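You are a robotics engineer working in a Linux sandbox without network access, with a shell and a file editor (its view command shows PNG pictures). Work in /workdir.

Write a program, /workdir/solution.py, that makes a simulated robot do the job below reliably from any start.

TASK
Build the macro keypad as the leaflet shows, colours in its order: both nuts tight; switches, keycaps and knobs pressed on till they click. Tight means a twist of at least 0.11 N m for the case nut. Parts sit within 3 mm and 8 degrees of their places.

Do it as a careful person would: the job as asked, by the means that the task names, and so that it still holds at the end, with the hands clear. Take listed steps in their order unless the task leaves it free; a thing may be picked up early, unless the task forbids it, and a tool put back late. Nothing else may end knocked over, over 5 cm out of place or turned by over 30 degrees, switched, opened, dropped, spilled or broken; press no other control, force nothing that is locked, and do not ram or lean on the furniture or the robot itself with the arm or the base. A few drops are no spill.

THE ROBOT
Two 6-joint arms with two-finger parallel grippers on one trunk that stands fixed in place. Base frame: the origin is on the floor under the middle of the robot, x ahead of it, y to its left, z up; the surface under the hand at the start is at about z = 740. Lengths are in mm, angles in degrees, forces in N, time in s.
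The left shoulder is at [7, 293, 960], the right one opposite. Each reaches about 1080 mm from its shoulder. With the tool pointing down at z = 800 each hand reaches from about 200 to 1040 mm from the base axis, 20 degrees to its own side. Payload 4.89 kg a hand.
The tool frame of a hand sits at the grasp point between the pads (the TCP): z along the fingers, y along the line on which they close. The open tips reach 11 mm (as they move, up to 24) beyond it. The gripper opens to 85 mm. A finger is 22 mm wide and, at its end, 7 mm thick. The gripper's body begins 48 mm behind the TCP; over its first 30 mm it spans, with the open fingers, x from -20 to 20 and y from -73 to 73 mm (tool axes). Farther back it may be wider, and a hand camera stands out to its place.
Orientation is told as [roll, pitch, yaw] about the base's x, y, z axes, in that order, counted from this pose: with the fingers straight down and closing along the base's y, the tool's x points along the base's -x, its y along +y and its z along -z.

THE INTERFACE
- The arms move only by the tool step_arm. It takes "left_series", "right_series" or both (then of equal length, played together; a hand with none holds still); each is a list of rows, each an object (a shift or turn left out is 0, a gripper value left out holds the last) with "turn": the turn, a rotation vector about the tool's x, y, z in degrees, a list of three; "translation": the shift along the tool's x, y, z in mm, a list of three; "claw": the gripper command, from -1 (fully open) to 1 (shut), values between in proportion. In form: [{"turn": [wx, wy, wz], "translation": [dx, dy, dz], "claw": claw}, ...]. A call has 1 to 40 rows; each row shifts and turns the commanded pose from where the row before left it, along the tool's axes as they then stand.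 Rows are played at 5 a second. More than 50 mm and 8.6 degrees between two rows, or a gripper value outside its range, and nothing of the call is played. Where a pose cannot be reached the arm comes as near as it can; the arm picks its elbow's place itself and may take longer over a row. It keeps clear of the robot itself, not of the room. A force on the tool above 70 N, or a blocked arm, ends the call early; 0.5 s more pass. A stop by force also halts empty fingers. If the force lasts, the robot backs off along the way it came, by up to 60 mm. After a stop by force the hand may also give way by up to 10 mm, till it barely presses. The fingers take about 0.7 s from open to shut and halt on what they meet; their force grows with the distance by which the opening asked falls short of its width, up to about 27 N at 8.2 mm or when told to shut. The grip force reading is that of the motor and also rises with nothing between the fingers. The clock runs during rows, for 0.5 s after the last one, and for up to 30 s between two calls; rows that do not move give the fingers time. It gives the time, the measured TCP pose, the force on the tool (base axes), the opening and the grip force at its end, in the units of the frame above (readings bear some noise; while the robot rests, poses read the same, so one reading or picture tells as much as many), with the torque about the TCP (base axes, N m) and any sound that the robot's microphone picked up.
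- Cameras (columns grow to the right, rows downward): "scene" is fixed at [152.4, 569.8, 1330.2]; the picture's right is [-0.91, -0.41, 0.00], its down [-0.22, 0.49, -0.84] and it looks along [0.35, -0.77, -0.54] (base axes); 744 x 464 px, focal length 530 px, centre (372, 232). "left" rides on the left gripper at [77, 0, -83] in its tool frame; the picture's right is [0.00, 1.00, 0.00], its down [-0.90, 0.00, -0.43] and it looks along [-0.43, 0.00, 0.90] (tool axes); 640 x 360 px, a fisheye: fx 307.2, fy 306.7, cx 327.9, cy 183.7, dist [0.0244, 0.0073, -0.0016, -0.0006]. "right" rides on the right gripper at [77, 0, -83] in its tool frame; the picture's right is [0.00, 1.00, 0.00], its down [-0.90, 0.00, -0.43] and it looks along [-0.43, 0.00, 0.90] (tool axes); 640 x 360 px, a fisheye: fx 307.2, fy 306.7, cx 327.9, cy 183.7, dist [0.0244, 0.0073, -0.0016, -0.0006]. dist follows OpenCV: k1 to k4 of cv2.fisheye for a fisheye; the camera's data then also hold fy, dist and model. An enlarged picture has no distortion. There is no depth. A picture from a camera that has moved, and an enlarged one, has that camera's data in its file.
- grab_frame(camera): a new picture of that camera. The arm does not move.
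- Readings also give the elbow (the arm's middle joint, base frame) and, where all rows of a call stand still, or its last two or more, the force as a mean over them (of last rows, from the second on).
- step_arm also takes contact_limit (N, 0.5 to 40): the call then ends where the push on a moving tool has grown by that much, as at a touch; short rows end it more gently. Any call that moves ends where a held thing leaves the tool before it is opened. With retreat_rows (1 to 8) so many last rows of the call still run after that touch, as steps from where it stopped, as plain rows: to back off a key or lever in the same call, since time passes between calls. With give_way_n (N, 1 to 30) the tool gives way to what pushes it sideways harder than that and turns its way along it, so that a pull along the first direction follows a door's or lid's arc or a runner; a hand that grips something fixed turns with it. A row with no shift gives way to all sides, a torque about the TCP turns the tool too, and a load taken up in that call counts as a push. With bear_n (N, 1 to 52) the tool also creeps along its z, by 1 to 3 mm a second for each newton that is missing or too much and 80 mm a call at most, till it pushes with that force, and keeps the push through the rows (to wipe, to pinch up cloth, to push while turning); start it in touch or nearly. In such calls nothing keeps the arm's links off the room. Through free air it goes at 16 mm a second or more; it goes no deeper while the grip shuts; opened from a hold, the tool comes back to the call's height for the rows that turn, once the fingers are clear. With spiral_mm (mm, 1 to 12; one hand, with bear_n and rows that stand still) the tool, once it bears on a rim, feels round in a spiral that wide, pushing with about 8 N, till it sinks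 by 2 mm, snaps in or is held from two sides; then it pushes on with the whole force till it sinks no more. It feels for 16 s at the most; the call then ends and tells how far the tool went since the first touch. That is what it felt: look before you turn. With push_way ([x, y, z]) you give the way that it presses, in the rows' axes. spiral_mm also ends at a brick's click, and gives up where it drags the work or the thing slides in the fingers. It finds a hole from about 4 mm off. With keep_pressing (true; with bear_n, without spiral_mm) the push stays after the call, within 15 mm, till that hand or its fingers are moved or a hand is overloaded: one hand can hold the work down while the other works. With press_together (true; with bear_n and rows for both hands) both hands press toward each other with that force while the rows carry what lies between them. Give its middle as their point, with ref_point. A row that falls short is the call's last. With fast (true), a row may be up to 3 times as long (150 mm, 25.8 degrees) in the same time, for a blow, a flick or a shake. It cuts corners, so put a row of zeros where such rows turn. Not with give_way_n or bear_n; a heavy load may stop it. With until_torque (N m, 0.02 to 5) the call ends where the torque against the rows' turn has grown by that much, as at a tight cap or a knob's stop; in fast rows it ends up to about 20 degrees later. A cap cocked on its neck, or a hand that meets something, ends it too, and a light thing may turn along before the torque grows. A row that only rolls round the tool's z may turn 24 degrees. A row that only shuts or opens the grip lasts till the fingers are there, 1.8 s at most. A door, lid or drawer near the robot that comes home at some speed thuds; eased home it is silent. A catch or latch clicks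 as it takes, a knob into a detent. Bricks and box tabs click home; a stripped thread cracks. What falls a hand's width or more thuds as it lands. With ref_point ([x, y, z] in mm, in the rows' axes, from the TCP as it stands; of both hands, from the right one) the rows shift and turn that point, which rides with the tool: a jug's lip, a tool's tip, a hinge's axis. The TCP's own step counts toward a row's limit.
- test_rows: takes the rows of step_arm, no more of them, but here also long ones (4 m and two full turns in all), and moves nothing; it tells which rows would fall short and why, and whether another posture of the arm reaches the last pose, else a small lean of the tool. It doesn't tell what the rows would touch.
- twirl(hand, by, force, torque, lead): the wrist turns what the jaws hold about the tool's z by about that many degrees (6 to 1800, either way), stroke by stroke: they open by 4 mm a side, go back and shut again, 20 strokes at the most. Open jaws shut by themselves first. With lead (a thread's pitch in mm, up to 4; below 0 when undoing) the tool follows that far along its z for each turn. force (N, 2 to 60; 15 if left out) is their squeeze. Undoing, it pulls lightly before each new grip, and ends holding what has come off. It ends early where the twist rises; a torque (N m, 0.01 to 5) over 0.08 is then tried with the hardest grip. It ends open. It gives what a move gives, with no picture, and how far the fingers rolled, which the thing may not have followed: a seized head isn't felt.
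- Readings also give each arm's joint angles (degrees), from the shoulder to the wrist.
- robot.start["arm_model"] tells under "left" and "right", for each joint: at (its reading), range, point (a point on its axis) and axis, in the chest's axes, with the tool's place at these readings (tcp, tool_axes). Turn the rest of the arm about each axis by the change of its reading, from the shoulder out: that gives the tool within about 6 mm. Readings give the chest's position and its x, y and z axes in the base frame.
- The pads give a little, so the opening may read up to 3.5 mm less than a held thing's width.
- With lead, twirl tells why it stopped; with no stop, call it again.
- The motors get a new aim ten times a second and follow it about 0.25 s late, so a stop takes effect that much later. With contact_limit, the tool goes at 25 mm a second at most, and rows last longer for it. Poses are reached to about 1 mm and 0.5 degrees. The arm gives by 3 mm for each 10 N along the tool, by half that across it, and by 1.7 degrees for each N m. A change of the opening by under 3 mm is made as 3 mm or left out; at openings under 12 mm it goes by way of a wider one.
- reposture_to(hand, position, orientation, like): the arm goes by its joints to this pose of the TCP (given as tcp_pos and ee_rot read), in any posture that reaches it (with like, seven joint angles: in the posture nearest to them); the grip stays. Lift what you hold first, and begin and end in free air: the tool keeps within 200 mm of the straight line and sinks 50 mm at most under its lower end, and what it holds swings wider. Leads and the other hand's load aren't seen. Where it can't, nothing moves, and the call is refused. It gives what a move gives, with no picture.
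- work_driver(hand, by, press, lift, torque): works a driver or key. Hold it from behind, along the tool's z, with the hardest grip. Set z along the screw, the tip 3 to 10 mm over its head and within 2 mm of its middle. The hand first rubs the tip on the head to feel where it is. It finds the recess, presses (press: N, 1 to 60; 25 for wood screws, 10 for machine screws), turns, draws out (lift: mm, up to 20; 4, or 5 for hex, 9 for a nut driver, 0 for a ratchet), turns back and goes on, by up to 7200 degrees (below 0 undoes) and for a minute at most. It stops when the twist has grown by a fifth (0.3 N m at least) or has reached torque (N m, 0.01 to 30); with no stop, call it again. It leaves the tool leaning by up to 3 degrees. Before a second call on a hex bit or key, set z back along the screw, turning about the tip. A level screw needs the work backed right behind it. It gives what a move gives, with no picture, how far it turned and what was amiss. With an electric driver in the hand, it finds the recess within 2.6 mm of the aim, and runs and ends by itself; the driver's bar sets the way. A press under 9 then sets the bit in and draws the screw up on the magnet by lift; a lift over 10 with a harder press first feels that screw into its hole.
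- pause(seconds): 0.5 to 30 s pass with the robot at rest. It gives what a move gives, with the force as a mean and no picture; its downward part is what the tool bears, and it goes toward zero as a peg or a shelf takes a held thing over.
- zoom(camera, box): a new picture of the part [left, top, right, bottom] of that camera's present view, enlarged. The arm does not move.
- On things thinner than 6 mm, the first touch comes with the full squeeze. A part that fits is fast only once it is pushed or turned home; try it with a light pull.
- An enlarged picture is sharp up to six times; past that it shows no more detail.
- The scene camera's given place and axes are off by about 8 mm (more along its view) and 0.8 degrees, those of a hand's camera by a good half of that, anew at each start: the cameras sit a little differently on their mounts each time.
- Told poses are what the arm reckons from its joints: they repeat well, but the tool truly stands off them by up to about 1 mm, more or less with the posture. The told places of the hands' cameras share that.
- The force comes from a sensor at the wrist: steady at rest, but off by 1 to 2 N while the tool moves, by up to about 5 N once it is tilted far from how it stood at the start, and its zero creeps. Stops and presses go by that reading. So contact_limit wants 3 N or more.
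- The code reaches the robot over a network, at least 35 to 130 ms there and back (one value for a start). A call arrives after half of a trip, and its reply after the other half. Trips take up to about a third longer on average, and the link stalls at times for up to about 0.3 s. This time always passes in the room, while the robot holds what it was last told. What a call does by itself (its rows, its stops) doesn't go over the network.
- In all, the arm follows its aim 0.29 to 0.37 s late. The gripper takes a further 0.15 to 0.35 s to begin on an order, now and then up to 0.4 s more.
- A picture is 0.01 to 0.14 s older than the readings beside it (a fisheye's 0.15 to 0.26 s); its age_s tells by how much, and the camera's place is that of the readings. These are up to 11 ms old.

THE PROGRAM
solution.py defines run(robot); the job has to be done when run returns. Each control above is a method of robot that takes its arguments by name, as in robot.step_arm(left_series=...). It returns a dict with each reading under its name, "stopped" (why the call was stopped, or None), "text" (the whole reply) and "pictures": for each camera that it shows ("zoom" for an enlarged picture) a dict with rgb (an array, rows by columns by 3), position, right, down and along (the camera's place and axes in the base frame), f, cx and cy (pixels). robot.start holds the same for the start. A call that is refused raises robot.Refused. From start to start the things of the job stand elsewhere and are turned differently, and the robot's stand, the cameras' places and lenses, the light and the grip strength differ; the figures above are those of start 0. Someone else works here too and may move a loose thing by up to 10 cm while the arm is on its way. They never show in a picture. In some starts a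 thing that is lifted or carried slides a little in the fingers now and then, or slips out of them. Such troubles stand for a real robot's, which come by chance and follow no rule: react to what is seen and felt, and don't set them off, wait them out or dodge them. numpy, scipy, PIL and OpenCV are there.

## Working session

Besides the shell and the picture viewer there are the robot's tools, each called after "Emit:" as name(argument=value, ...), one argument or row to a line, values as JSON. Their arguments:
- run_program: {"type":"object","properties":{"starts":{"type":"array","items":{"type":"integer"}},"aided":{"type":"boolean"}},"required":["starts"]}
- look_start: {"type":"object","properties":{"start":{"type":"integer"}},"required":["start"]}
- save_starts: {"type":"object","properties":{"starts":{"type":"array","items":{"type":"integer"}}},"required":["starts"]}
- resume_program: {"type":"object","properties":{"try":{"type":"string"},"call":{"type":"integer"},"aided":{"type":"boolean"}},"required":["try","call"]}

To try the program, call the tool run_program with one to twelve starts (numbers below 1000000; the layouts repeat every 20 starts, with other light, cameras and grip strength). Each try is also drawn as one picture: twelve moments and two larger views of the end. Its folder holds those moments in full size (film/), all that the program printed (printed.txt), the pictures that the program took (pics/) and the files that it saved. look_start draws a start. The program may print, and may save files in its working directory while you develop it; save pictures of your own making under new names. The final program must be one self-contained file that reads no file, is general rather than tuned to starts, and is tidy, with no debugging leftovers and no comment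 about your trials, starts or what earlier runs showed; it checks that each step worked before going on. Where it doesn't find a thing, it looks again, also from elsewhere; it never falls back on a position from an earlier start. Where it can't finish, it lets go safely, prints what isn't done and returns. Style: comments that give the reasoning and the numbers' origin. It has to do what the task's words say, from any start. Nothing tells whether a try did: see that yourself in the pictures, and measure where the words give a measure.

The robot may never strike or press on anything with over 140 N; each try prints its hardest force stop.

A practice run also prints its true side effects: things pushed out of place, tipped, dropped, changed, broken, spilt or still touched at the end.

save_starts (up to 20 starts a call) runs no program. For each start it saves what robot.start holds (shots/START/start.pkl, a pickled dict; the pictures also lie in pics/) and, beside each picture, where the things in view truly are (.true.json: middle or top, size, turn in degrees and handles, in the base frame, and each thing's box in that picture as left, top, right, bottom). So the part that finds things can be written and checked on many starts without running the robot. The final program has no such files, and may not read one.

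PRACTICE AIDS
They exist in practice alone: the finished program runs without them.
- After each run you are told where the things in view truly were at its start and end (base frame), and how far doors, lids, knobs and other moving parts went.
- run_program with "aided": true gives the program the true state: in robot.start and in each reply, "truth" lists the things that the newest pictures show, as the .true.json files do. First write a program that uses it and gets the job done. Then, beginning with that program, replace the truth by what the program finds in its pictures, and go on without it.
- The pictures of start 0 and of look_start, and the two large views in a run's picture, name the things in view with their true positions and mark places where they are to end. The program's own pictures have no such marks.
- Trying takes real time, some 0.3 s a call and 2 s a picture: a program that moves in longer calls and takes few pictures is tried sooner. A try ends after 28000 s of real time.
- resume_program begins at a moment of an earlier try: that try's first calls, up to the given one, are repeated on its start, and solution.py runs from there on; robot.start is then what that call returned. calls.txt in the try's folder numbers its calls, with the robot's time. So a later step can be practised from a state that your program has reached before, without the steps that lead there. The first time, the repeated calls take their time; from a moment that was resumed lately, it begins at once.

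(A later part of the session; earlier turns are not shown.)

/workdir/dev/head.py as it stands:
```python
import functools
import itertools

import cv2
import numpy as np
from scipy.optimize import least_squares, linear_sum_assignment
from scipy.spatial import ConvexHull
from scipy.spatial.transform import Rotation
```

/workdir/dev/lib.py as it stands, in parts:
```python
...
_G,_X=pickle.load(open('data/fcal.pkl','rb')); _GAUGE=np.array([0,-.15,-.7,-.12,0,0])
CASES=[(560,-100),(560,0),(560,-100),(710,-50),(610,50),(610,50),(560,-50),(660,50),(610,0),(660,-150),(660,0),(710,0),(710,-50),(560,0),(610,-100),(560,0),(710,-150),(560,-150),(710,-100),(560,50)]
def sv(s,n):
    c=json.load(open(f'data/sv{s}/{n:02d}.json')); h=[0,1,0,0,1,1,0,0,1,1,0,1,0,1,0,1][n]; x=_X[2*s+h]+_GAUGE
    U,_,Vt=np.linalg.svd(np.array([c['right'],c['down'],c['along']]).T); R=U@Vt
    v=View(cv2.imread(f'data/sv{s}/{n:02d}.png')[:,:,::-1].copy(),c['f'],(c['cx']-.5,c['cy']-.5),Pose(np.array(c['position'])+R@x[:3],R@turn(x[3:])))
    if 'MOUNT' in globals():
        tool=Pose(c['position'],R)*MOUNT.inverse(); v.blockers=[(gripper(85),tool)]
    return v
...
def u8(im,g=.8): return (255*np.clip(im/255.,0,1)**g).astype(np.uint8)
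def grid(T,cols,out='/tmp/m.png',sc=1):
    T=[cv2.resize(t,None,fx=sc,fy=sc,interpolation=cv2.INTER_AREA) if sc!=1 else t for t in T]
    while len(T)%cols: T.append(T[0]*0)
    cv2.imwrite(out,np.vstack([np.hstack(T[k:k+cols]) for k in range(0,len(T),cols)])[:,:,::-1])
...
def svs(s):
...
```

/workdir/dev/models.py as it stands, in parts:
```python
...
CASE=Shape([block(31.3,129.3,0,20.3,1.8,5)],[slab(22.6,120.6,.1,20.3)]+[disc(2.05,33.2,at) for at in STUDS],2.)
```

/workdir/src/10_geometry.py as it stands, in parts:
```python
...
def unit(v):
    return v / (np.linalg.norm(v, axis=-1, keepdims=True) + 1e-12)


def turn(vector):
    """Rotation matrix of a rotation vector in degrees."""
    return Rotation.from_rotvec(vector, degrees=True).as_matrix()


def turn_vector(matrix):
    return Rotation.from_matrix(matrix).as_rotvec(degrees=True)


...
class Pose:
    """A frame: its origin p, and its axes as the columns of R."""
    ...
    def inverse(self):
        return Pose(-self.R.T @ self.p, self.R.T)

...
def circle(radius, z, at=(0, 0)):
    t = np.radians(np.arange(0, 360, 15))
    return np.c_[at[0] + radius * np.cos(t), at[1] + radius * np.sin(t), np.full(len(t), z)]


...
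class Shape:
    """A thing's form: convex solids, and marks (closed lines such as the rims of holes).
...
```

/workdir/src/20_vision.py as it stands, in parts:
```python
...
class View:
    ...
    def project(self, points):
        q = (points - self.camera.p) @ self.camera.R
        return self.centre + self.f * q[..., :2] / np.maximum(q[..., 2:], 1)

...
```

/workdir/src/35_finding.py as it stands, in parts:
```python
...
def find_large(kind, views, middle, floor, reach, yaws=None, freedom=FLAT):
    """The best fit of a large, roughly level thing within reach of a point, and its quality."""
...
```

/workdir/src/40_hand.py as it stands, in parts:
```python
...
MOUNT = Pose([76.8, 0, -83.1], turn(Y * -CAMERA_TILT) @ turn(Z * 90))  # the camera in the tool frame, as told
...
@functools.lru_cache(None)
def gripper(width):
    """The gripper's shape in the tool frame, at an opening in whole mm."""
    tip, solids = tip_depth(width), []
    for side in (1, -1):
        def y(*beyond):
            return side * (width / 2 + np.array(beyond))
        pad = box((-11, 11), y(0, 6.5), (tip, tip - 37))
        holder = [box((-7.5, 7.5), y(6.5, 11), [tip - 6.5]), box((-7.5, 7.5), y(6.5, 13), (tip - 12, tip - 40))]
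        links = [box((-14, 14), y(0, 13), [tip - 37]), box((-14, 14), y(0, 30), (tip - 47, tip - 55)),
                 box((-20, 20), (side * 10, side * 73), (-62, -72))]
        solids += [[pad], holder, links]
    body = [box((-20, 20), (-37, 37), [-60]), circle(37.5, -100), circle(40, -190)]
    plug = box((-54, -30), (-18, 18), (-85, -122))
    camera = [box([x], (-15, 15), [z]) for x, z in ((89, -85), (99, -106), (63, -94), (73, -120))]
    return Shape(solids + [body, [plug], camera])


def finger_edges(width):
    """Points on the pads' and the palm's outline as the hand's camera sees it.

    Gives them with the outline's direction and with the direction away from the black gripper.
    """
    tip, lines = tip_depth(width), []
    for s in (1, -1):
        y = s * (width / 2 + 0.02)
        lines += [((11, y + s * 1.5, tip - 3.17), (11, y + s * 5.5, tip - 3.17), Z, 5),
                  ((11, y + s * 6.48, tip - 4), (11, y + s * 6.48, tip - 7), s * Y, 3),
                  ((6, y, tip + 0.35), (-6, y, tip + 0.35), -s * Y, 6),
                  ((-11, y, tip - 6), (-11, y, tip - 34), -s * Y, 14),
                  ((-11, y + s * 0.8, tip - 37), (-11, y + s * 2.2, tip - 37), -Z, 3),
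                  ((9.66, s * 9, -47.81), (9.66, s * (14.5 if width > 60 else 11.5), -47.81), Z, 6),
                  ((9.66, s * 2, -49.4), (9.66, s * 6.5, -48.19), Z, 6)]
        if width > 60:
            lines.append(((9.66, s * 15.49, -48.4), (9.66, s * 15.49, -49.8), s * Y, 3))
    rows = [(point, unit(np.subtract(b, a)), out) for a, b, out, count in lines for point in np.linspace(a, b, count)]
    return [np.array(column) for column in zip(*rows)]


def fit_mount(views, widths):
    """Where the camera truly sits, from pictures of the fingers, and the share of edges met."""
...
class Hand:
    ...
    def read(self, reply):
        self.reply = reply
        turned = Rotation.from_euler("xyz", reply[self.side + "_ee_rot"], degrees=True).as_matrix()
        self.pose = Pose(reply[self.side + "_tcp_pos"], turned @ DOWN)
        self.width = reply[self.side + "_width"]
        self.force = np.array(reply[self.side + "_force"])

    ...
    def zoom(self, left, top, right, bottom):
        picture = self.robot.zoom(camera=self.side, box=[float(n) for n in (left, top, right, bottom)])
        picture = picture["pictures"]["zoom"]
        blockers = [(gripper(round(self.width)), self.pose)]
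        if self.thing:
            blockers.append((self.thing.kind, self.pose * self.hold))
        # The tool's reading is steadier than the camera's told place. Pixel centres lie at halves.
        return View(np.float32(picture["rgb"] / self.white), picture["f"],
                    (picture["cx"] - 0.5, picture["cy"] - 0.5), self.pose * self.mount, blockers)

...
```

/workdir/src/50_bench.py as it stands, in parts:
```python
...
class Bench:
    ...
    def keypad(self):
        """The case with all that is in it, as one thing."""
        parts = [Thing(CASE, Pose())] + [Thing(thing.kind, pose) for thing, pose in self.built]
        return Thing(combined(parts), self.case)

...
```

```bash
cd /workdir; cat src/50_bench.py; cat dev/lib.py; cat dev/tsurvey.py
```

```text
# ---------------------------------------------------------------------------------------------
# The bench: what is known to lie where, and how much room there is.
# ---------------------------------------------------------------------------------------------

class Bench:
    def __init__(self):
        self.case = None
        self.things = []  # the loose parts
        self.built = []  # (thing, its pose in the case's frame) for the parts that are in place
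        self.mat = self.leaflet = None
        self.map = self.clutter = None  # an overhead picture, and the depth (mm) inside other things

    def keypad(self):
        """The case with all that is in it, as one thing."""
        parts = [Thing(CASE, Pose())] + [Thing(thing.kind, pose) for thing, pose in self.built]
        return Thing(combined(parts), self.case)

    def read(self, views, middle):
        """Makes the list of things anew from survey pictures taken around the given point."""
        def hide(shape, pose):
            for view in views:
                view.blockers.append((shape, pose))

        self.things = []
        self.map = Overhead(views, middle, (360, 500), MAT_Z + 8, 1.0)
        if self.mat is None:  # mat and leaflet stand square to the bench, the leaflet behind the mat
            square = np.arange(-8, 9.0)
            self.mat = find_large(MAT, views, middle, TABLE_Z, (130, 200), square)[0]
            self.leaflet = find_large(LEAFLET, views, self.mat((144 + 45, 0, 0)), TABLE_Z, (35, 120), square)[0]
        hide(LEAFLET, self.leaflet.shifted(X * 12))  # its pictures look like parts; its foot may touch one
        shape = self.keypad().kind
        pose, quality = find_large(shape, views, middle, MAT_Z, (250, 350))
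        if quality < 0.2:
            raise Trouble("the case can't be seen")
        self.case = pose
        hide(shape, pose)
        rags = self.find_rags(views, middle)
        for kind in (BOARD, PLATE, BATTERY, WEIGHT):
            if not any(thing.kind is kind for thing, _ in self.built):
                thing = self.find_part(kind, views, middle)
                if thing:
                    self.things.append(thing)
                    hide(kind, thing.pose)
        top = Overhead(views, middle, (360, 500), MAT_Z + 8, 1.0)
        self.find_small_parts(views, small_spots(top))
        self.find_clutter(top, rags)

    def find_rags(self, views, middle):
        """Coloured patches wider than any part. They are kept out of the search for parts."""
        top = Overhead(views, middle, (360, 500), MAT_Z + 8, 1.0)
        patches = np.uint8(coloured(top.rgb, 0.3) & top.clear)
        cores = cv2.morphologyEx(patches, cv2.MORPH_OPEN, cv2.getStructuringElement(cv2.MORPH_ELLIPSE, (65, 65)))
        for outline in cv2.findContours(cores, cv2.RETR_EXTERNAL, cv2.CHAIN_APPROX_SIMPLE)[0]:
            rim = top.ground(cv2.approxPolyDP(cv2.convexHull(outline), 3, True)[:, 0], top.z)
            for view in views:
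                view.blockers.append((Shape([[rim, rim - Z]]), Pose()))
        return cores > 0

    def find_part(self, kind, views, middle):
        """A large part, if it lies free enough to be sure of it."""
        if kind is BOARD:  # it lies on rests or on other parts, about 10 mm up and not quite level
            pose, quality = find_large(kind, views, middle, MAT_Z + 8, (320, 450), freedom=(10, 10, 6, 3, 5, 20))
        else:
            pose, quality = find_large(kind, views, middle, MAT_Z, (320, 450))
        if kind.hue is None:
            self.note = (kind.name, round(quality, 2), 0)
            return Thing(kind, pose) if quality > 0.35 else None
        inside, around = (paint_of(kind, pixels_of(kind, pose, views, around)).mean() for around in (False, True))
        self.note = (kind.name, round(quality, 2), round(float(inside - around), 2))
        return Thing(kind, pose) if inside - around > 0.35 and quality > 0.15 else None

    def find_small_parts(self, views, spots):
        """Shares the spots out among the small parts that are still wanted, by their scores."""
        wanted = ["nut", "knob"] * 2 + ["switch"] * 6 + [f"{colour} cap" for colour in CAP_HUES]
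        for thing, _ in self.built:
            if thing.kind in SMALL:
                wanted.remove(str(thing))
        guesses = [self.guesses_at(views, spot) for spot in spots]
        scores = np.array([[guess.get(name, (0, None))[0] for name in wanted] for guess in guesses])
        for k, slot in zip(*linear_sum_assignment(-scores.reshape(len(spots), len(wanted)))):
            if scores[k, slot] > 0.9:
                self.things.append(guesses[k][wanted[slot]][1])
                self.things[-1].score = scores[k, slot]

    def guesses_at(self, views, spot):
        """For each small part that may lie at a spot: its score and the thing."""
        views = sorted((view for view in views if view.shows(spot + circle(12, 0)).mean() > 0.6),
                       key=lambda view: angle(view.camera.p - spot, Z))
        views = views[:1] + [view for view in views if np.linalg.norm(view.camera.p - views[0].camera.p) > 20][:1]
        guesses = {}
        for kind, bonus in likely_kinds(self.map, spot).items() if views else ():
            pose, score = fit_small(kind, views, spot, self.floors(spot))
            thing = Thing(kind, pose, cap_colour(pose, views) if kind is CAP else None)
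            guesses[str(thing)] = (score + bonus, thing)
        return guesses

    def find_clutter(self, top, rags):
        """Whatever else is coloured or dark, such as rags and the board's rests."""
        value = self.map.rgb.max(2)
        usual = cv2.medianBlur(np.uint8(np.clip(value, 0, 255)), 61)
        odd = (coloured(self.map.rgb, 0.35) | (value < 0.5 * usual)) & top.clear
        for thing in self.things:
            odd &= ~self.map.cover(thing.kind, thing.pose, 6)
        odd = cv2.morphologyEx(np.uint8(odd), cv2.MORPH_OPEN, np.ones((6, 6))) | rags
        odd = cv2.morphologyEx(odd, cv2.MORPH_CLOSE, np.ones((9, 9)))
        self.clutter = cv2.distanceTransform(odd, cv2.DIST_L2, 5) - cv2.distanceTransform(1 - odd, cv2.DIST_L2, 5)

    def on_mat(self, points):
        """How far inside the mat's rim points are; negative outside."""
        return -(np.abs(self.mat.inverse()(points)[..., :2]) - MAT.points.max(0)[:2]).max(-1)

    def floors(self, point):
        """The heights on which something at this point may rest."""
        inside = self.on_mat(point)
        return [z for z, possible in ((MAT_Z, inside > -5), (TABLE_Z, inside < 5)) if possible]


"""exec the program's sources into this namespace + offline helpers"""
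import glob,json,pickle,time,sys,os
os.chdir('/workdir')
exec(open('dev/head.py').read())
for _f in sorted(glob.glob('src/[1-9]*.py')): exec(compile(open(_f).read(),_f,'exec'))
np.set_printoptions(suppress=True,precision=2,linewidth=170)
Pose.__repr__=lambda s:f'{s.p.round(1)} y{s.yaw:.1f} t{s.tilt:.1f}'
_G,_X=pickle.load(open('data/fcal.pkl','rb')); _GAUGE=np.array([0,-.15,-.7,-.12,0,0])
CASES=[(560,-100),(560,0),(560,-100),(710,-50),(610,50),(610,50),(560,-50),(660,50),(610,0),(660,-150),(660,0),(710,0),(710,-50),(560,0),(610,-100),(560,0),(710,-150),(560,-150),(710,-100),(560,50)]
def sv(s,n):
    c=json.load(open(f'data/sv{s}/{n:02d}.json')); h=[0,1,0,0,1,1,0,0,1,1,0,1,0,1,0,1][n]; x=_X[2*s+h]+_GAUGE
    U,_,Vt=np.linalg.svd(np.array([c['right'],c['down'],c['along']]).T); R=U@Vt
    v=View(cv2.imread(f'data/sv{s}/{n:02d}.png')[:,:,::-1].copy(),c['f'],(c['cx']-.5,c['cy']-.5),Pose(np.array(c['position'])+R@x[:3],R@turn(x[3:])))
    if 'MOUNT' in globals():
        tool=Pose(c['position'],R)*MOUNT.inverse(); v.blockers=[(gripper(85),tool)]
    return v
def truth(s):
    T={}
    for f in glob.glob(f'shots/{s}/pics/*.true.json'):
        for t in json.load(open(f))['things']: T[(t['name'],tuple(t['centre']))]=t
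    return list(T.values())
def draw(im,v,shape,pose,col=(0,255,255),r=0):
    for u in v.project(shape.edges(pose,v)[0]): cv2.circle(im,tuple(np.round(np.clip(u,-9999,9999)).astype(int)),r,col,-1)
    return im
def u8(im,g=.8): return (255*np.clip(im/255.,0,1)**g).astype(np.uint8)
def grid(T,cols,out='/tmp/m.png',sc=1):
    T=[cv2.resize(t,None,fx=sc,fy=sc,interpolation=cv2.INTER_AREA) if sc!=1 else t for t in T]
    while len(T)%cols: T.append(T[0]*0)
    cv2.imwrite(out,np.vstack([np.hstack(T[k:k+cols]) for k in range(0,len(T),cols)])[:,:,::-1])
def label(im,t,at=(3,12),col=(255,255,0),s=.42): return cv2.putText(im,str(t),tuple(int(a) for a in at),0,s,col)
def svs(s):
    V=[sv(s,n) for n in range(2,10)]
    for h in (0,1):
        Vs=[V[i] for i in ((0,1,4,5),(2,3,6,7))[h]]
        px=np.vstack([v.rgb[::8,::8].reshape(-1,3) for v in Vs]).astype(float)+2
        g=np.median(px/px.mean(1,keepdims=True),0)
        for v in Vs: v.rgb=np.float32(v.rgb/g)
    return V
exec(open('/workdir/dev/lib.py').read())
import collections
_fp=Bench.find_part
def fp(s,*a):
    r=_fp(s,*a); N.append(s.note+(bool(r),)); return r
Bench.find_part=fp
for s in map(int,sys.argv[1:]):
    V=svs(s); c=np.array(CASES[s],float); B=Bench(); t0=time.time(); N=[]
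    B.read(V,np.r_[c+[20,0],0])
    C=collections.Counter(str(t) for t in B.things if t.kind in SMALL)
    exp=dict(nut=2,switch=6,knob=2,**{k+' cap':1 for k in CAP_HUES})
    print(s,round(time.time()-t0),(B.case.p[:2]-c).round(),round(B.case.yaw),(B.leaflet.p[:2]-c).round(),*[f'{n[0][:2]}{n[1]}/{n[2]}'+('' if n[3] else '-') for n in N],{k:C[k] for k in exp if C[k]!=exp[k]},[f'{str(t)[:3]}{t.pose.tilt:.0f}' for t in B.things if t.kind in SMALL and t.pose.tilt>1],'min',round(min(t.score for t in B.things if t.kind in SMALL),2))
    im=u8(B.map.rgb); im[np.abs(B.clutter)<1.1]=(255,0,255)
    for t in B.things+[Thing(CASE,B.case),Thing(MAT,B.mat),Thing(LEAFLET,B.leaflet)]:
        draw(im,B.map,t.kind,t.pose)
        if t.kind in SMALL: label(im,f'{str(t)[:3]}{t.pose.tilt:.0f} {t.score:.1f}',B.map.project(t.middle)+[12,0],s=.5)
    cv2.imwrite(f'/tmp/map{s}.png',im[40:-40,40:-20,::-1]); pickle.dump(None,open('/dev/null','wb'))
```

```bash
cd /workdir; cat dev/exp.py; cat dev/core.py | head -120; cat dev/mk.sh; ls runs; cat solution.py | tail -60
```

```text
np.set_printoptions(suppress=True,precision=2,linewidth=160)
LEVEL=(1,1,0,0,0,1); FREE=(1,1,1,1,1,1)
def tool(a): return Pose(a.p,a.R)
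def shot(a,P,size,name=''):
    v=a.look(P,size,name); p,R=a.cam(); return View(v['rgb'],v['f'],v['c'],Pose(p,R))
NS=[0]
def see(a,shape,pose,size,free=LEVEL,at=[(0,0,8)],tag='',reaches=(2,1.2,.7,.5)):
    V=[shot(a,pose(q),size,tag) for q in at]; new,q=refine(shape,pose,V,free,reaches)
    for v in V: cv2.imwrite(f'fit{NS[0]:02d}_{tag}.png',draw(shape,new,v)[:,:,::-1]); NS[0]+=1
    print('see',tag,new,round(q,2),'moved',new.p-pose.p); return new
def Rz(d): return rotvec([0,0,d])
def yaw_of(R): return np.degrees(np.arctan2(R[1,0],R[0,0]))
def pick(a,shape,pose,size,width,z_tip,turn=0,off=(0,0),clear=4,tag='',hold=0,at=[(0,0,8)]):
    G=Pose([off[0],off[1],z_tip+tip(width)],Rz(turn)@DOWN)
    T=pose*G; a.hop(T.p+[0,0,42],T.R,claw_for(width+2*clear)); pose=see(a,shape,pose,size,tag=tag,at=at)
    T=pose*G; a.go(T.p+[0,0,18],T.R); a.go(T.p,contact_limit=5); a.say('down'); a.grip(hold); a.say('grip')
    held=tool(a).inv()*pose; a.go(a.cp+[0,0,45],step=20); a.say('up'); return held
def inhand(a,shape,held,size,free=FREE,at=[(0,0,8)],tag='hand'):
    new=tool(a).inv()*see(a,shape,tool(a)*held,size,free,at,tag); print('  held',new,'was',held); return new
def extra(o): return [l for l in o['text'].split('\n') if not l.startswith(('left','right','chest','time'))]
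import numpy as np, cv2, pickle, time, json
from scipy.spatial.transform import Rotation as Rot
from scipy.optimize import least_squares
DOWN=np.diag([-1.,1.,-1.])
def rpy(r): return Rot.from_euler('xyz',r,degrees=True).as_matrix()@DOWN
def rotvec(v): return Rot.from_rotvec(v,degrees=True).as_matrix()
CAM_P=np.array([76.8,0,-83.1]); _a=np.radians(25.5)
CAM_R=np.array([[0,1,0],[-np.cos(_a),0,-np.sin(_a)],[-np.sin(_a),0,np.cos(_a)]]).T
def tip(w): return np.sqrt(57.49**2-(w/2-5.7)**2)-33
def claw_for(w): return float(np.interp(w,[0,17.2,30.4,42.4,64.3,85.2],[1,.6,.3,0,-.5,-1]))
LOG=[]
class Arm:
    def __init__(s,robot,side,cal=np.zeros(6)):
        s.r=robot; s.side=side; s.read(robot.start); s.cp=s.p.copy(); s.cR=s.R.copy(); s.cal=np.array(cal,float)
    def read(s,o):
        s.o=o; s.p=np.array(o[s.side+'_tcp_pos'],float); s.R=rpy(o[s.side+'_ee_rot']); s.w=o[s.side+'_width']; s.F=np.array(o[s.side+'_force'])
    def rows(s,p,R=None,claw=None,step=45,turn=8,n=1):
        p=np.array(p,float); R=s.cR if R is None else R
        rv=Rot.from_matrix(s.cR.T@R).as_rotvec(degrees=True)
        n=int(max(n,np.ceil(np.linalg.norm(p-s.cp)/step),np.ceil(np.linalg.norm(rv)/turn)))
        out=[];Rc=s.cR
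        for i in range(n):
            row={'translation':(Rc.T@(p-s.cp)/n).tolist(),'turn':(rv/n).tolist()}
            if claw is not None: row['claw']=claw
            out.append(row); Rc=Rc@rotvec(rv/n)
        s.cp=p; s.cR=R
        return out
    def play(s,rows,**kw):
        o=s.r.step_arm(**{s.side+'_series':rows},**kw); s.read(o)
        e=s.err()
        if o['stopped'] or 'bear_n' in kw or np.linalg.norm(e[:3])>2.5 or np.linalg.norm(e[3:])>1: s.cp=s.p.copy(); s.cR=s.R.copy(); s.last=e
        elif np.linalg.norm(s.F)<3: s.cp=s.cp+.4*e[:3]; s.cR=rotvec(.4*e[3:])@s.cR
        return o
    def go(s,p,R=None,claw=None,step=45,turn=8,wait=1,**kw):
        return s.play(s.rows(p,R,claw,step,turn)+[{}]*wait,**kw)
    def err(s): return np.r_[s.p-s.cp,Rot.from_matrix(s.R@s.cR.T).as_rotvec(degrees=True)].round(2)
    def cam(s): return s.p+s.R@(CAM_P+CAM_R@s.cal[:3]), s.R@CAM_R@rotvec(s.cal[3:])
    def look(s,P,size,name=None):
        p,R=s.cam(); v=R.T@(np.array(P,float)-p)
        r=np.hypot(v[0],v[1])+1e-9; th=np.arctan2(r,v[2]); td=th*(1+.0244*th**2+.0073*th**4)
        uv=np.array([327.9,183.7])+307*td*v[:2]/r; h=min(300,307*size/np.linalg.norm(v)/2)
        uv=np.clip(uv,[h,5],[640-h,355])
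        c=s.r.zoom(camera=s.side,box=[float(b) for b in (uv[0]-h,uv[1]-4,uv[0]+h,uv[1]+4)])['pictures']['zoom']
        U,_,Vt=np.linalg.svd(np.array([c['right'],c['down'],c['along']]).T); Rt=U@Vt
        v=dict(name=name,rgb=c['rgb'],f=c['f'],c=np.array([c['cx'],c['cy']]),p=np.array(c['position'])+Rt@s.cal[:3],R=Rt@rotvec(s.cal[3:]),
               told_p=np.array(c['position']),told_R=Rt,tcp=s.p,tR=s.R,cp=s.cp.copy(),cR=s.cR.copy(),w=s.w,side=s.side,cal=s.cal)
        LOG.append(v); return v
    def cam_to(s,P,dist,R,claw=None,off=0):
        "put the camera so that P lies on its axis (off degrees toward the fingers)"
        d=R@CAM_R@np.array([0,np.sin(np.radians(off)),np.cos(np.radians(off))])
        return s.hop(np.array(P,float)-d*dist-R@(CAM_P+CAM_R@s.cal[:3]),R,claw)
    def hop(s,p,R=None,claw=None,z=850):
        p=np.array(p,float); rows=[]
        if s.cp[2]<z: rows+=s.rows([s.cp[0],s.cp[1],z])
        rows+=s.rows([p[0],p[1],max(z,p[2])],R,claw)
        s.play(rows+[{}])
        if p[2]<z: s.go(p,step=30)
    def grip(s,w): return s.play([{'claw':claw_for(w)}])
    def say(s,t=''):
        o=s.o; snd=[l for l in o['text'].split('\n') if 'sound' in l.lower() or 'heard' in l.lower()]
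        print(t,o['time_s'],s.p,np.round(o[s.side+'_ee_rot'],1),'F',s.F,'T',o[s.side+'_wrist_torque'],'w',s.w,o[s.side+'_grasp_force'],o['stopped'] or '',*snd)
def both(L,Rr,a,b,wait=1):
    n=max(len(a),len(b))+wait
    o=L.r.step_arm(left_series=a+[{}]*(n-len(a)),right_series=b+[{}]*(n-len(b))); L.read(o); Rr.read(o); return o
def save(): pickle.dump(LOG,open('views.pkl','wb'))
GAUGE=np.array([0,-.15,-.7,-.12,0,0])

CAL3=dict(left=np.array([-6.59,-0.43,-6.98,0.29,0.21,0.09])+GAUGE,right=np.array([0.47,3.97,-6.14,0.05,0.03,0.32])+GAUGE)
def arms(robot,c=CAL3): return Arm(robot,'left',c['left']),Arm(robot,'right',c['right'])
cd /workdir; cat dev/core.py dev/vis.py dev/models.py dev/exp.py $1 > solution.py
002_start0
003_start0
004_start0
004_start3
007_start9
008_start17
009_start0
009_start1
009_start2
009_start3
009_start4
009_start5
009_start6
009_start7
009_start8
009_start9
010_start10
010_start11
010_start12
010_start13
010_start14
010_start15
010_start16
010_start18
010_start19
011_start3
012_start3
013_start3
014_start3
015_start3
016_start3
017_start3
018_start3
    peak=(d[:,1:-1]>=d[:,:-2])&(d[:,1:-1]>d[:,2:]); sc=peak*np.sqrt(d[:,1:-1])*np.exp(-.5*(k[1:-1]/r)**2*2)
    i=np.argmax(sc,1)+1; j=np.arange(len(i)); a,b,c=d[j,i-1],d[j,i],d[j,i+1]
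    off=k[i]+h*np.clip((a-c)/(2*(a-2*b+c)-1e-9),-.5,.5)
    seen=(u>3).all(1)&(u<np.array(view.rgb.shape[1::-1])-4).all(1)
    return off/px,n,b*px*(sc.max(1)>0),seen
def refine(shape,pose,views,free=(1,1,1,1,1,1),reaches=(2,1.2,.7,.5)):
    prior=np.diag(1/(np.array(free)*[30,30,30,1,1,1]+1e-5)**2)
    for reach in reaches:
        J=[];r=[];w=[]
        for v in views:
            P,D=shape.edges(pose,v); off,n,g,seen=snap(v,P,D,reach)
            q=(P-v.cam.p)@v.cam.R; m=np.c_[n,-(n*q[:,:2]).sum(1)/q[:,2]]@v.cam.R.T*(v.f/q[:,2:])/v.scale(P.mean(0))
            J.append(np.c_[m,np.cross(P-pose.p,m)][seen]); r.append(off[seen]); w.append((g/(g+.5))[seen])
        J=np.vstack(J);r=np.concatenate(r);w=np.concatenate(w); x=np.zeros(6)
        for _ in range(5):
            e=r-J@x; W=w/(1+(e/(reach/3))**2); x=np.linalg.solve(J.T@(W[:,None]*J)+prior,J.T@(W*r))
        pose=Pose(pose.p+x[:3],Rot.from_rotvec(x[3:]).as_matrix()@pose.R)
    e=r-J@x
    return pose,float(np.mean(w*np.exp(-.5*(e/.25)**2)))
def draw(shape,pose,v,im=None):
    im=v.rgb.copy() if im is None else im
    for u in v.project(shape.edges(pose,v)[0]): cv2.circle(im,tuple(np.round(u).astype(int)),1 if v.f<900 else 2,(0,255,255),-1)
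    return im
def block(a,b,z0,z1,f=.6,r=None,at=(0,0)):
    r=f if r is None else r
    return [slab(a-f,b-f,max(r-f,.1),z0,at),slab(a,b,r,z0+f,at),slab(a,b,r,z1-f,at),slab(a-f,b-f,max(r-f,.1),z1,at)]
def rod(r,z0,z1,at=(0,0),f=0): return [disc(r,z0,at),disc(r,z1-f,at),disc(r-f,z1,at)]
STUDS=[(8,108),(8,-108)]; SHAFTS=[(0,-46),(0,-77)]; KEYS=[(0,80-19.05*k) for k in range(6)]
CAP=Shape([[slab(9,9,1.4,0),slab(9,9,1.6,6),slab(7,7,1.7,12)]])
NUT=Shape([rod(6.8,0,6),[disc(8.5,5.8),disc(8.9,6.5),disc(8.9,15.2),disc(8.2,16)]],[disc(3.35,16),disc(3.35,0)])
KNOB=Shape([[disc(9.7,0),disc(9.85,14.2),disc(7.5,16.4),disc(4.5,18.2),disc(1,19)]])
SWITCH=Shape([block(6.6,6.6,0,8.2,.5),block(7.7,7.7,8,9.2,.3),block(7,7,9,14.3,.5,.8),rod(2,14.3,18)],[slab(3.55,3.55,.1,14.4)],.8)
WEIGHT=Shape([block(15,28,0,10,.6)],step=1.5); BATTERY=Shape([block(16,23,0,10,.8)],step=1.5)
BOARD=Shape([block(22,120,0,1.6,.1,1.5)]+[rod(r,1.6,z,at,f) for at in SHAFTS for r,z,f in((6,8.6,.5),(3,20.6,.8))],[disc(3.3,1.6,at) for at in STUDS],1.5)
PLATE=Shape([block(22,120,0,8,.5,1.5)],[disc(3.3,8,at) for at in STUDS]+[disc(7.1,8,at) for at in SHAFTS]+[slab(7.05,7.05,.1,8,at) for at in KEYS],1.5)
CASE=Shape([block(31.3,129.3,0,20.3,1.8,5)],[slab(22.6,120.6,.1,20.3)]+[disc(2.05,33.2,at) for at in STUDS],2.)
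np.set_printoptions(suppress=True,precision=2,linewidth=160)
LEVEL=(1,1,0,0,0,1); FREE=(1,1,1,1,1,1)
def tool(a): return Pose(a.p,a.R)
def shot(a,P,size,name=''):
    v=a.look(P,size,name); p,R=a.cam(); return View(v['rgb'],v['f'],v['c'],Pose(p,R))
NS=[0]
def see(a,shape,pose,size,free=LEVEL,at=[(0,0,8)],tag='',reaches=(2,1.2,.7,.5)):
    V=[shot(a,pose(q),size,tag) for q in at]; new,q=refine(shape,pose,V,free,reaches)
    for v in V: cv2.imwrite(f'fit{NS[0]:02d}_{tag}.png',draw(shape,new,v)[:,:,::-1]); NS[0]+=1
    print('see',tag,new,round(q,2),'moved',new.p-pose.p); return new
def Rz(d): return rotvec([0,0,d])
def yaw_of(R): return np.degrees(np.arctan2(R[1,0],R[0,0]))
def pick(a,shape,pose,size,width,z_tip,turn=0,off=(0,0),clear=4,tag='',hold=0,at=[(0,0,8)]):
    G=Pose([off[0],off[1],z_tip+tip(width)],Rz(turn)@DOWN)
    T=pose*G; a.hop(T.p+[0,0,42],T.R,claw_for(width+2*clear)); pose=see(a,shape,pose,size,tag=tag,at=at)
    T=pose*G; a.go(T.p+[0,0,18],T.R); a.go(T.p,contact_limit=5); a.say('down'); a.grip(hold); a.say('grip')
    held=tool(a).inv()*pose; a.go(a.cp+[0,0,45],step=20); a.say('up'); return held
def inhand(a,shape,held,size,free=FREE,at=[(0,0,8)],tag='hand'):
    new=tool(a).inv()*see(a,shape,tool(a)*held,size,free,at,tag); print('  held',new,'was',held); return new
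def extra(o): return [l for l in o['text'].split('\n') if not l.startswith(('left','right','chest','time'))]
def run(robot):
    L,R=arms(robot); R.grip(85); R.go([600,-230,930],Rz(90)@rpy([0,-55,0]))
    for w,yaw in ((0,-90),(24,-90),(62,-90),(24,0)): L.go([600,30,850],rpy([0,0,yaw]),claw_for(w),wait=5); R.look([600,30,915],290,'prof'); LOG[-1].update(Lp=L.p,LR=L.R,Lw=L.w)
    save()
```

```bash
cd /workdir; export OMP_NUM_THREADS=1 OPENBLAS_NUM_THREADS=1; time python dev/tsurvey.py 9; ls /tmp/map*.png
```

```text
/tmp/map0.png
/tmp/map1.png
/tmp/map10.png
/tmp/map11.png
/tmp/map12.png
/tmp/map13.png
/tmp/map14.png
/tmp/map15.png
/tmp/map16.png
/tmp/map17.png
/tmp/map18.png
/tmp/map19.png
/tmp/map2.png
/tmp/map3.png
/tmp/map4.png
/tmp/map5.png
/tmp/map6.png
/tmp/map7.png
/tmp/map8.png
/tmp/map9.pngTraceback (most recent call last):
  File "/workdir/dev/tsurvey.py", line 9, in <module>
    B.read(V,np.r_[c+[20,0],0])
    ~~~~~~^^^^^^^^^^^^^^^^^^^^^
  File "src/50_bench.py", line 34, in read
    raise Trouble("the case can't be seen")
Trouble: the case can't be seen

real	0m2.950s
user	0m2.768s
sys	0m0.261s
```

```bash
cd /workdir; export OMP_NUM_THREADS=1 OPENBLAS_NUM_THREADS=1; ls -la /tmp/map9.png src/; cat > /tmp/t1.py <<'E'
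exec(open('/workdir/dev/lib.py').read())
for s in map(int,sys.argv[1:]):
    V=svs(s); c=np.array(CASES[s],float); B=Bench(); middle=np.r_[c+[20,0],0]
    sh=B.keypad().kind
    t=time.time()
    print(s,find_large(sh,V,middle,MAT_Z,(250,350)),find_large(CASE,V,middle,MAT_Z,(250,350)),c,time.time()-t)
E
python /tmp/t1.py 9 3 0
```

```text
-rw-r--r-- 1 agent agent 615496 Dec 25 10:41 /tmp/map9.png

src/:
total 68
drwxr-xr-x 2 agent agent  4096 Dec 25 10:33 .
drwxr-xr-x 9 agent agent  4096 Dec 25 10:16 ..
-rw-r--r-- 1 agent agent  6904 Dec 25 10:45 10_geometry.py
-rw-r--r-- 1 agent agent  9958 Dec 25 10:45 20_vision.py
-rw-r--r-- 1 agent agent  4748 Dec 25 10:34 30_things.py
-rw-r--r-- 1 agent agent  6960 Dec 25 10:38 35_finding.py
-rw-r--r-- 1 agent agent 12717 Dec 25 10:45 40_hand.py
-rw-r--r-- 1 agent agent  6564 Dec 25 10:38 50_bench.py
9 ([430.  200.  748.2] y0.0 t0.0, 0.0) ([430.  200.  748.2] y0.0 t0.0, 0.0) [ 660. -150.] 2.1069791316986084
3 ([480.  300.  748.2] y0.0 t0.0, 0.0) ([480.  300.  748.2] y0.0 t0.0, 0.0) [710. -50.] 2.0956997871398926
0 ([330.  250.  748.2] y0.0 t0.0, 0.0) ([330.  250.  748.2] y0.0 t0.0, 0.0) [ 560. -100.] 2.091810941696167
```

View /tmp/map9.png

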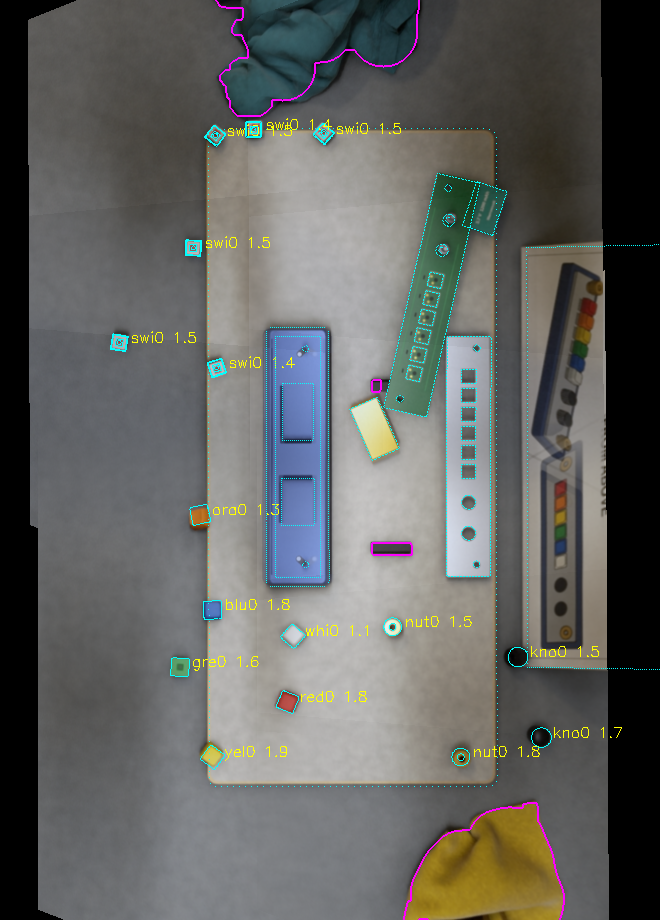

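```bash
cd /workdir; export OMP_NUM_THREADS=1 OPENBLAS_NUM_THREADS=1; python - <<'E'
p='src/40_hand.py'; s=open(p).read()
s=s.replace('''def gripper(width):
    """The gripper's shape in the tool frame, at an opening in whole mm."""
''','''def fingers(width):
    """The fingers' shape in the tool frame, at an opening in whole mm."""
''')
s=s.replace('''        solids += [[pad], holder, links]
    body =''','''        solids += [[pad], holder, links]
    return Shape(solids)


@functools.lru_cache(None)
def gripper(width):
    """The fingers with all that is behind them."""
    body =''')
s=s.replace("return Shape(solids + [body, [plug], camera])","return Shape([[solid] for solid in fingers(width).solids] + [body, [plug], camera])")
s=s.replace("blockers = [(gripper(round(self.width)), self.pose)]","blockers = [(fingers(round(self.width)), self.pose)]")
open(p,'w').write(s)
p='dev/lib.py'; s=open(p).read()
s=s.replace("gripper(85)","fingers(85)"); open(p,'w').write(s)
E
time python dev/tsurvey.py 9 16
```

```text
9 18 [-3.  4.] 0 [227.   3.] bo0.58/0.86 pl0.42/0 ba0.66/0.84 we0.6/0.93 {} [] min 1.11
16 17 [-1.  3.] 0 [229.  17.] bo0.58/0.8 pl0.57/0 ba0.5/-0.0- we0.46/0.13- {'nut': 1} [] min 1.29
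real	0m36.041s
user	0m36.176s
sys	0m0.720s
```

```bash
cd /workdir; export OMP_NUM_THREADS=1 OPENBLAS_NUM_THREADS=1; cat data/sv0/w.txt; cat > /tmp/t2.py <<'E'
exec(open('/workdir/dev/lib.py').read())
def fish(p,m=MOUNT):
    r=m.inverse()(p); th=np.arctan2(np.hypot(r[:,0],r[:,1]),r[:,2]); return np.array([327.9,183.7])+307*(th*(1+.0244*th**2))[:,None]*unit(r[:,:2])
for w in (85.2,42.4,0):
    print(w); P=finger_edges(w)[0]; print(fish(P)[:len(P)//2:2].round().tolist())
T=[]
for n in (10,12,14):
    v=sv(3,n); v.camera=MOUNT*Pose(_X[6][:3],turn(_X[6][3:])); im=v.rgb.copy()
    uv=np.stack(np.meshgrid(np.arange(640),np.arange(640)),-1).reshape(-1,2); rays=np.c_[(uv-v.centre)/v.f,np.ones(len(uv))]
    f=fish(v.camera(rays),v.camera); im[(f[:,1]>360).reshape(640,640)]//=2; im=u8(im,.6)
    for u in v.project(finger_edges({10:85.2,12:42.4,14:0}[n])[0]): cv2.circle(im,tuple(np.round(u).astype(int)),1,(0,255,255),-1)
    T.append(im)
grid(T,3,sc=.8)
E
python /tmp/t2.py
```

```text
85.2 85.2
42.8 42.4
0.0 0.0
85.2
[[444.0, 237.0], [449.0, 237.0], [453.0, 236.0], [458.0, 240.0], [435.0, 242.0], [433.0, 252.0], [431.0, 261.0], [432.0, 284.0], [434.0, 291.0], [437.0, 299.0], [440.0, 307.0], [443.0, 316.0], [446.0, 324.0], [450.0, 333.0], [456.0, 345.0], [460.0, 344.0], [372.0, 382.0], [381.0, 381.0], [391.0, 380.0], [341.0, 388.0], [349.0, 386.0], [356.0, 384.0], [396.0, 385.0]]
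42.4
[[385.0, 222.0], [390.0, 222.0], [395.0, 222.0], [398.0, 225.0], [379.0, 228.0], [378.0, 237.0], [377.0, 246.0], [377.0, 269.0], [379.0, 275.0], [380.0, 282.0], [381.0, 290.0], [383.0, 298.0], [385.0, 306.0], [386.0, 314.0], [390.0, 325.0], [394.0, 325.0], [369.0, 382.0], [374.0, 381.0], [378.0, 381.0], [341.0, 388.0], [349.0, 386.0], [356.0, 384.0]]
0
[[332.0, 220.0], [337.0, 220.0], [342.0, 220.0], [344.0, 223.0], [328.0, 226.0], [328.0, 235.0], [328.0, 244.0], [328.0, 266.0], [328.0, 273.0], [328.0, 280.0], [328.0, 287.0], [328.0, 295.0], [328.0, 303.0], [328.0, 312.0], [330.0, 323.0], [334.0, 323.0], [369.0, 382.0], [374.0, 381.0], [378.0, 381.0], [341.0, 388.0], [349.0, 386.0], [356.0, 384.0]]
```

View /tmp/m.png

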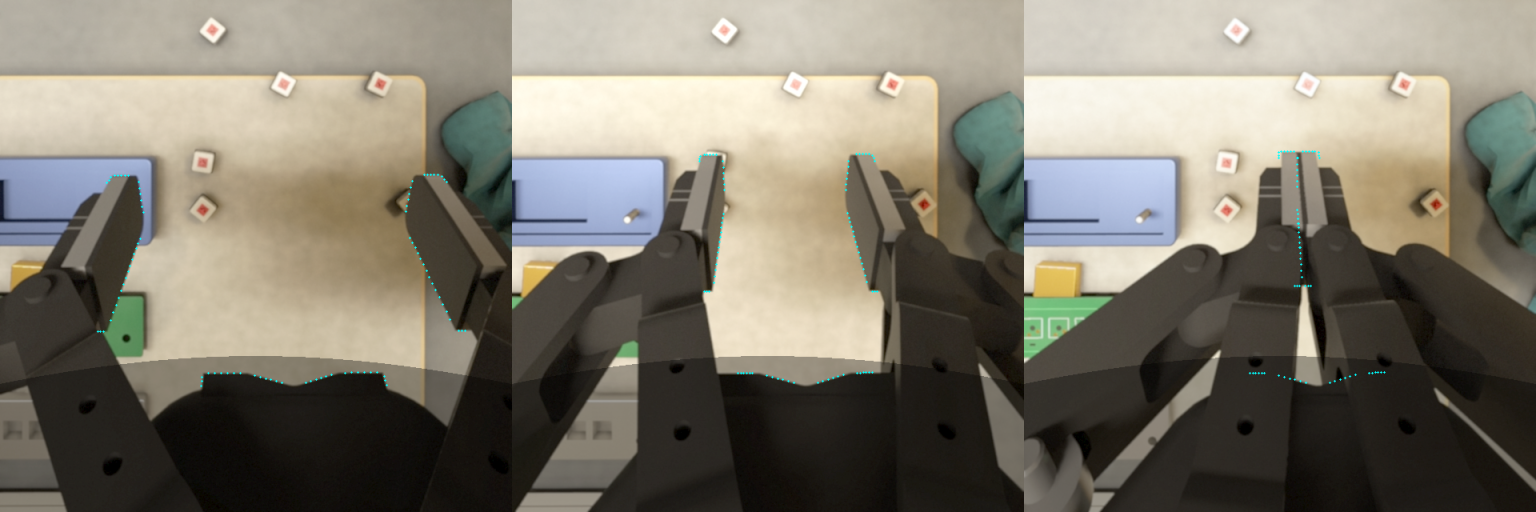

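```bash
cd /workdir; export OMP_NUM_THREADS=1 OPENBLAS_NUM_THREADS=1; python - <<'E'
p='src/40_hand.py'; s=open(p).read()
a=s.index("                  ((-11, y + s * 0.8"); b=s.index("    rows = [(point, unit")
s=s[:a]+"                  ((-11, y + s * 0.8, tip - 37), (-11, y + s * 2.2, tip - 37), -Z, 3)]\n"+s[b:]
s=s.replace("Points on the pads' and the palm's outline","Points on the pads' outline")
open(p,'w').write(s)
E
cat > /tmp/t2.py <<'E'
exec(open('/workdir/dev/lib.py').read())
E=[];D=[];Q=[]
for s in range(20):
    W=np.loadtxt(f'data/sv{s}/w.txt')
    for h in (0,1):
        m,met=fit_mount([sv(s,10+h),sv(s,12+h)],W[:2,h]); x=_X[2*s+h]+_GAUGE; ref=MOUNT*Pose(x[:3],turn(x[3:]))
        d=MOUNT.inverse()*m; D.append(np.r_[d.p,turn_vector(d.R)]-x); e=[]
        for P in ([0,0,25],[0,0,75],[60,0,120],[100,0,330]):
            P=np.array(P,float); r=m.R@ref.inverse()(P); e+=list((m.p+r*(P[2]-m.p[2])/r[2]-P)[:2])
        E.append(e); Q.append(met)
E=np.array(E);D=np.array(D); print(D.mean(0),D.std(0),'\n',E.mean(0),E.std(0),np.abs(E).max(0),min(Q)); print(_X.mean(0),_X.std(0))
E
python /tmp/t2.py
```

```text
[ 0.02  0.05  0.01  0.02 -0.01  0.  ] [0.14 0.25 0.09 0.13 0.05 0.03] 
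 [ 0.02 -0.    0.04 -0.01  0.05 -0.01  0.14 -0.04] [0.05 0.01 0.17 0.03 0.26 0.03 0.76 0.13] [0.17 0.03 0.57 0.1  0.88 0.1  2.62 0.38] 0.7661290322580645
[-0.21 -0.15  0.57  0.12 -0.05 -0.05] [2.65 2.63 5.11 0.28 0.32 0.26]
```

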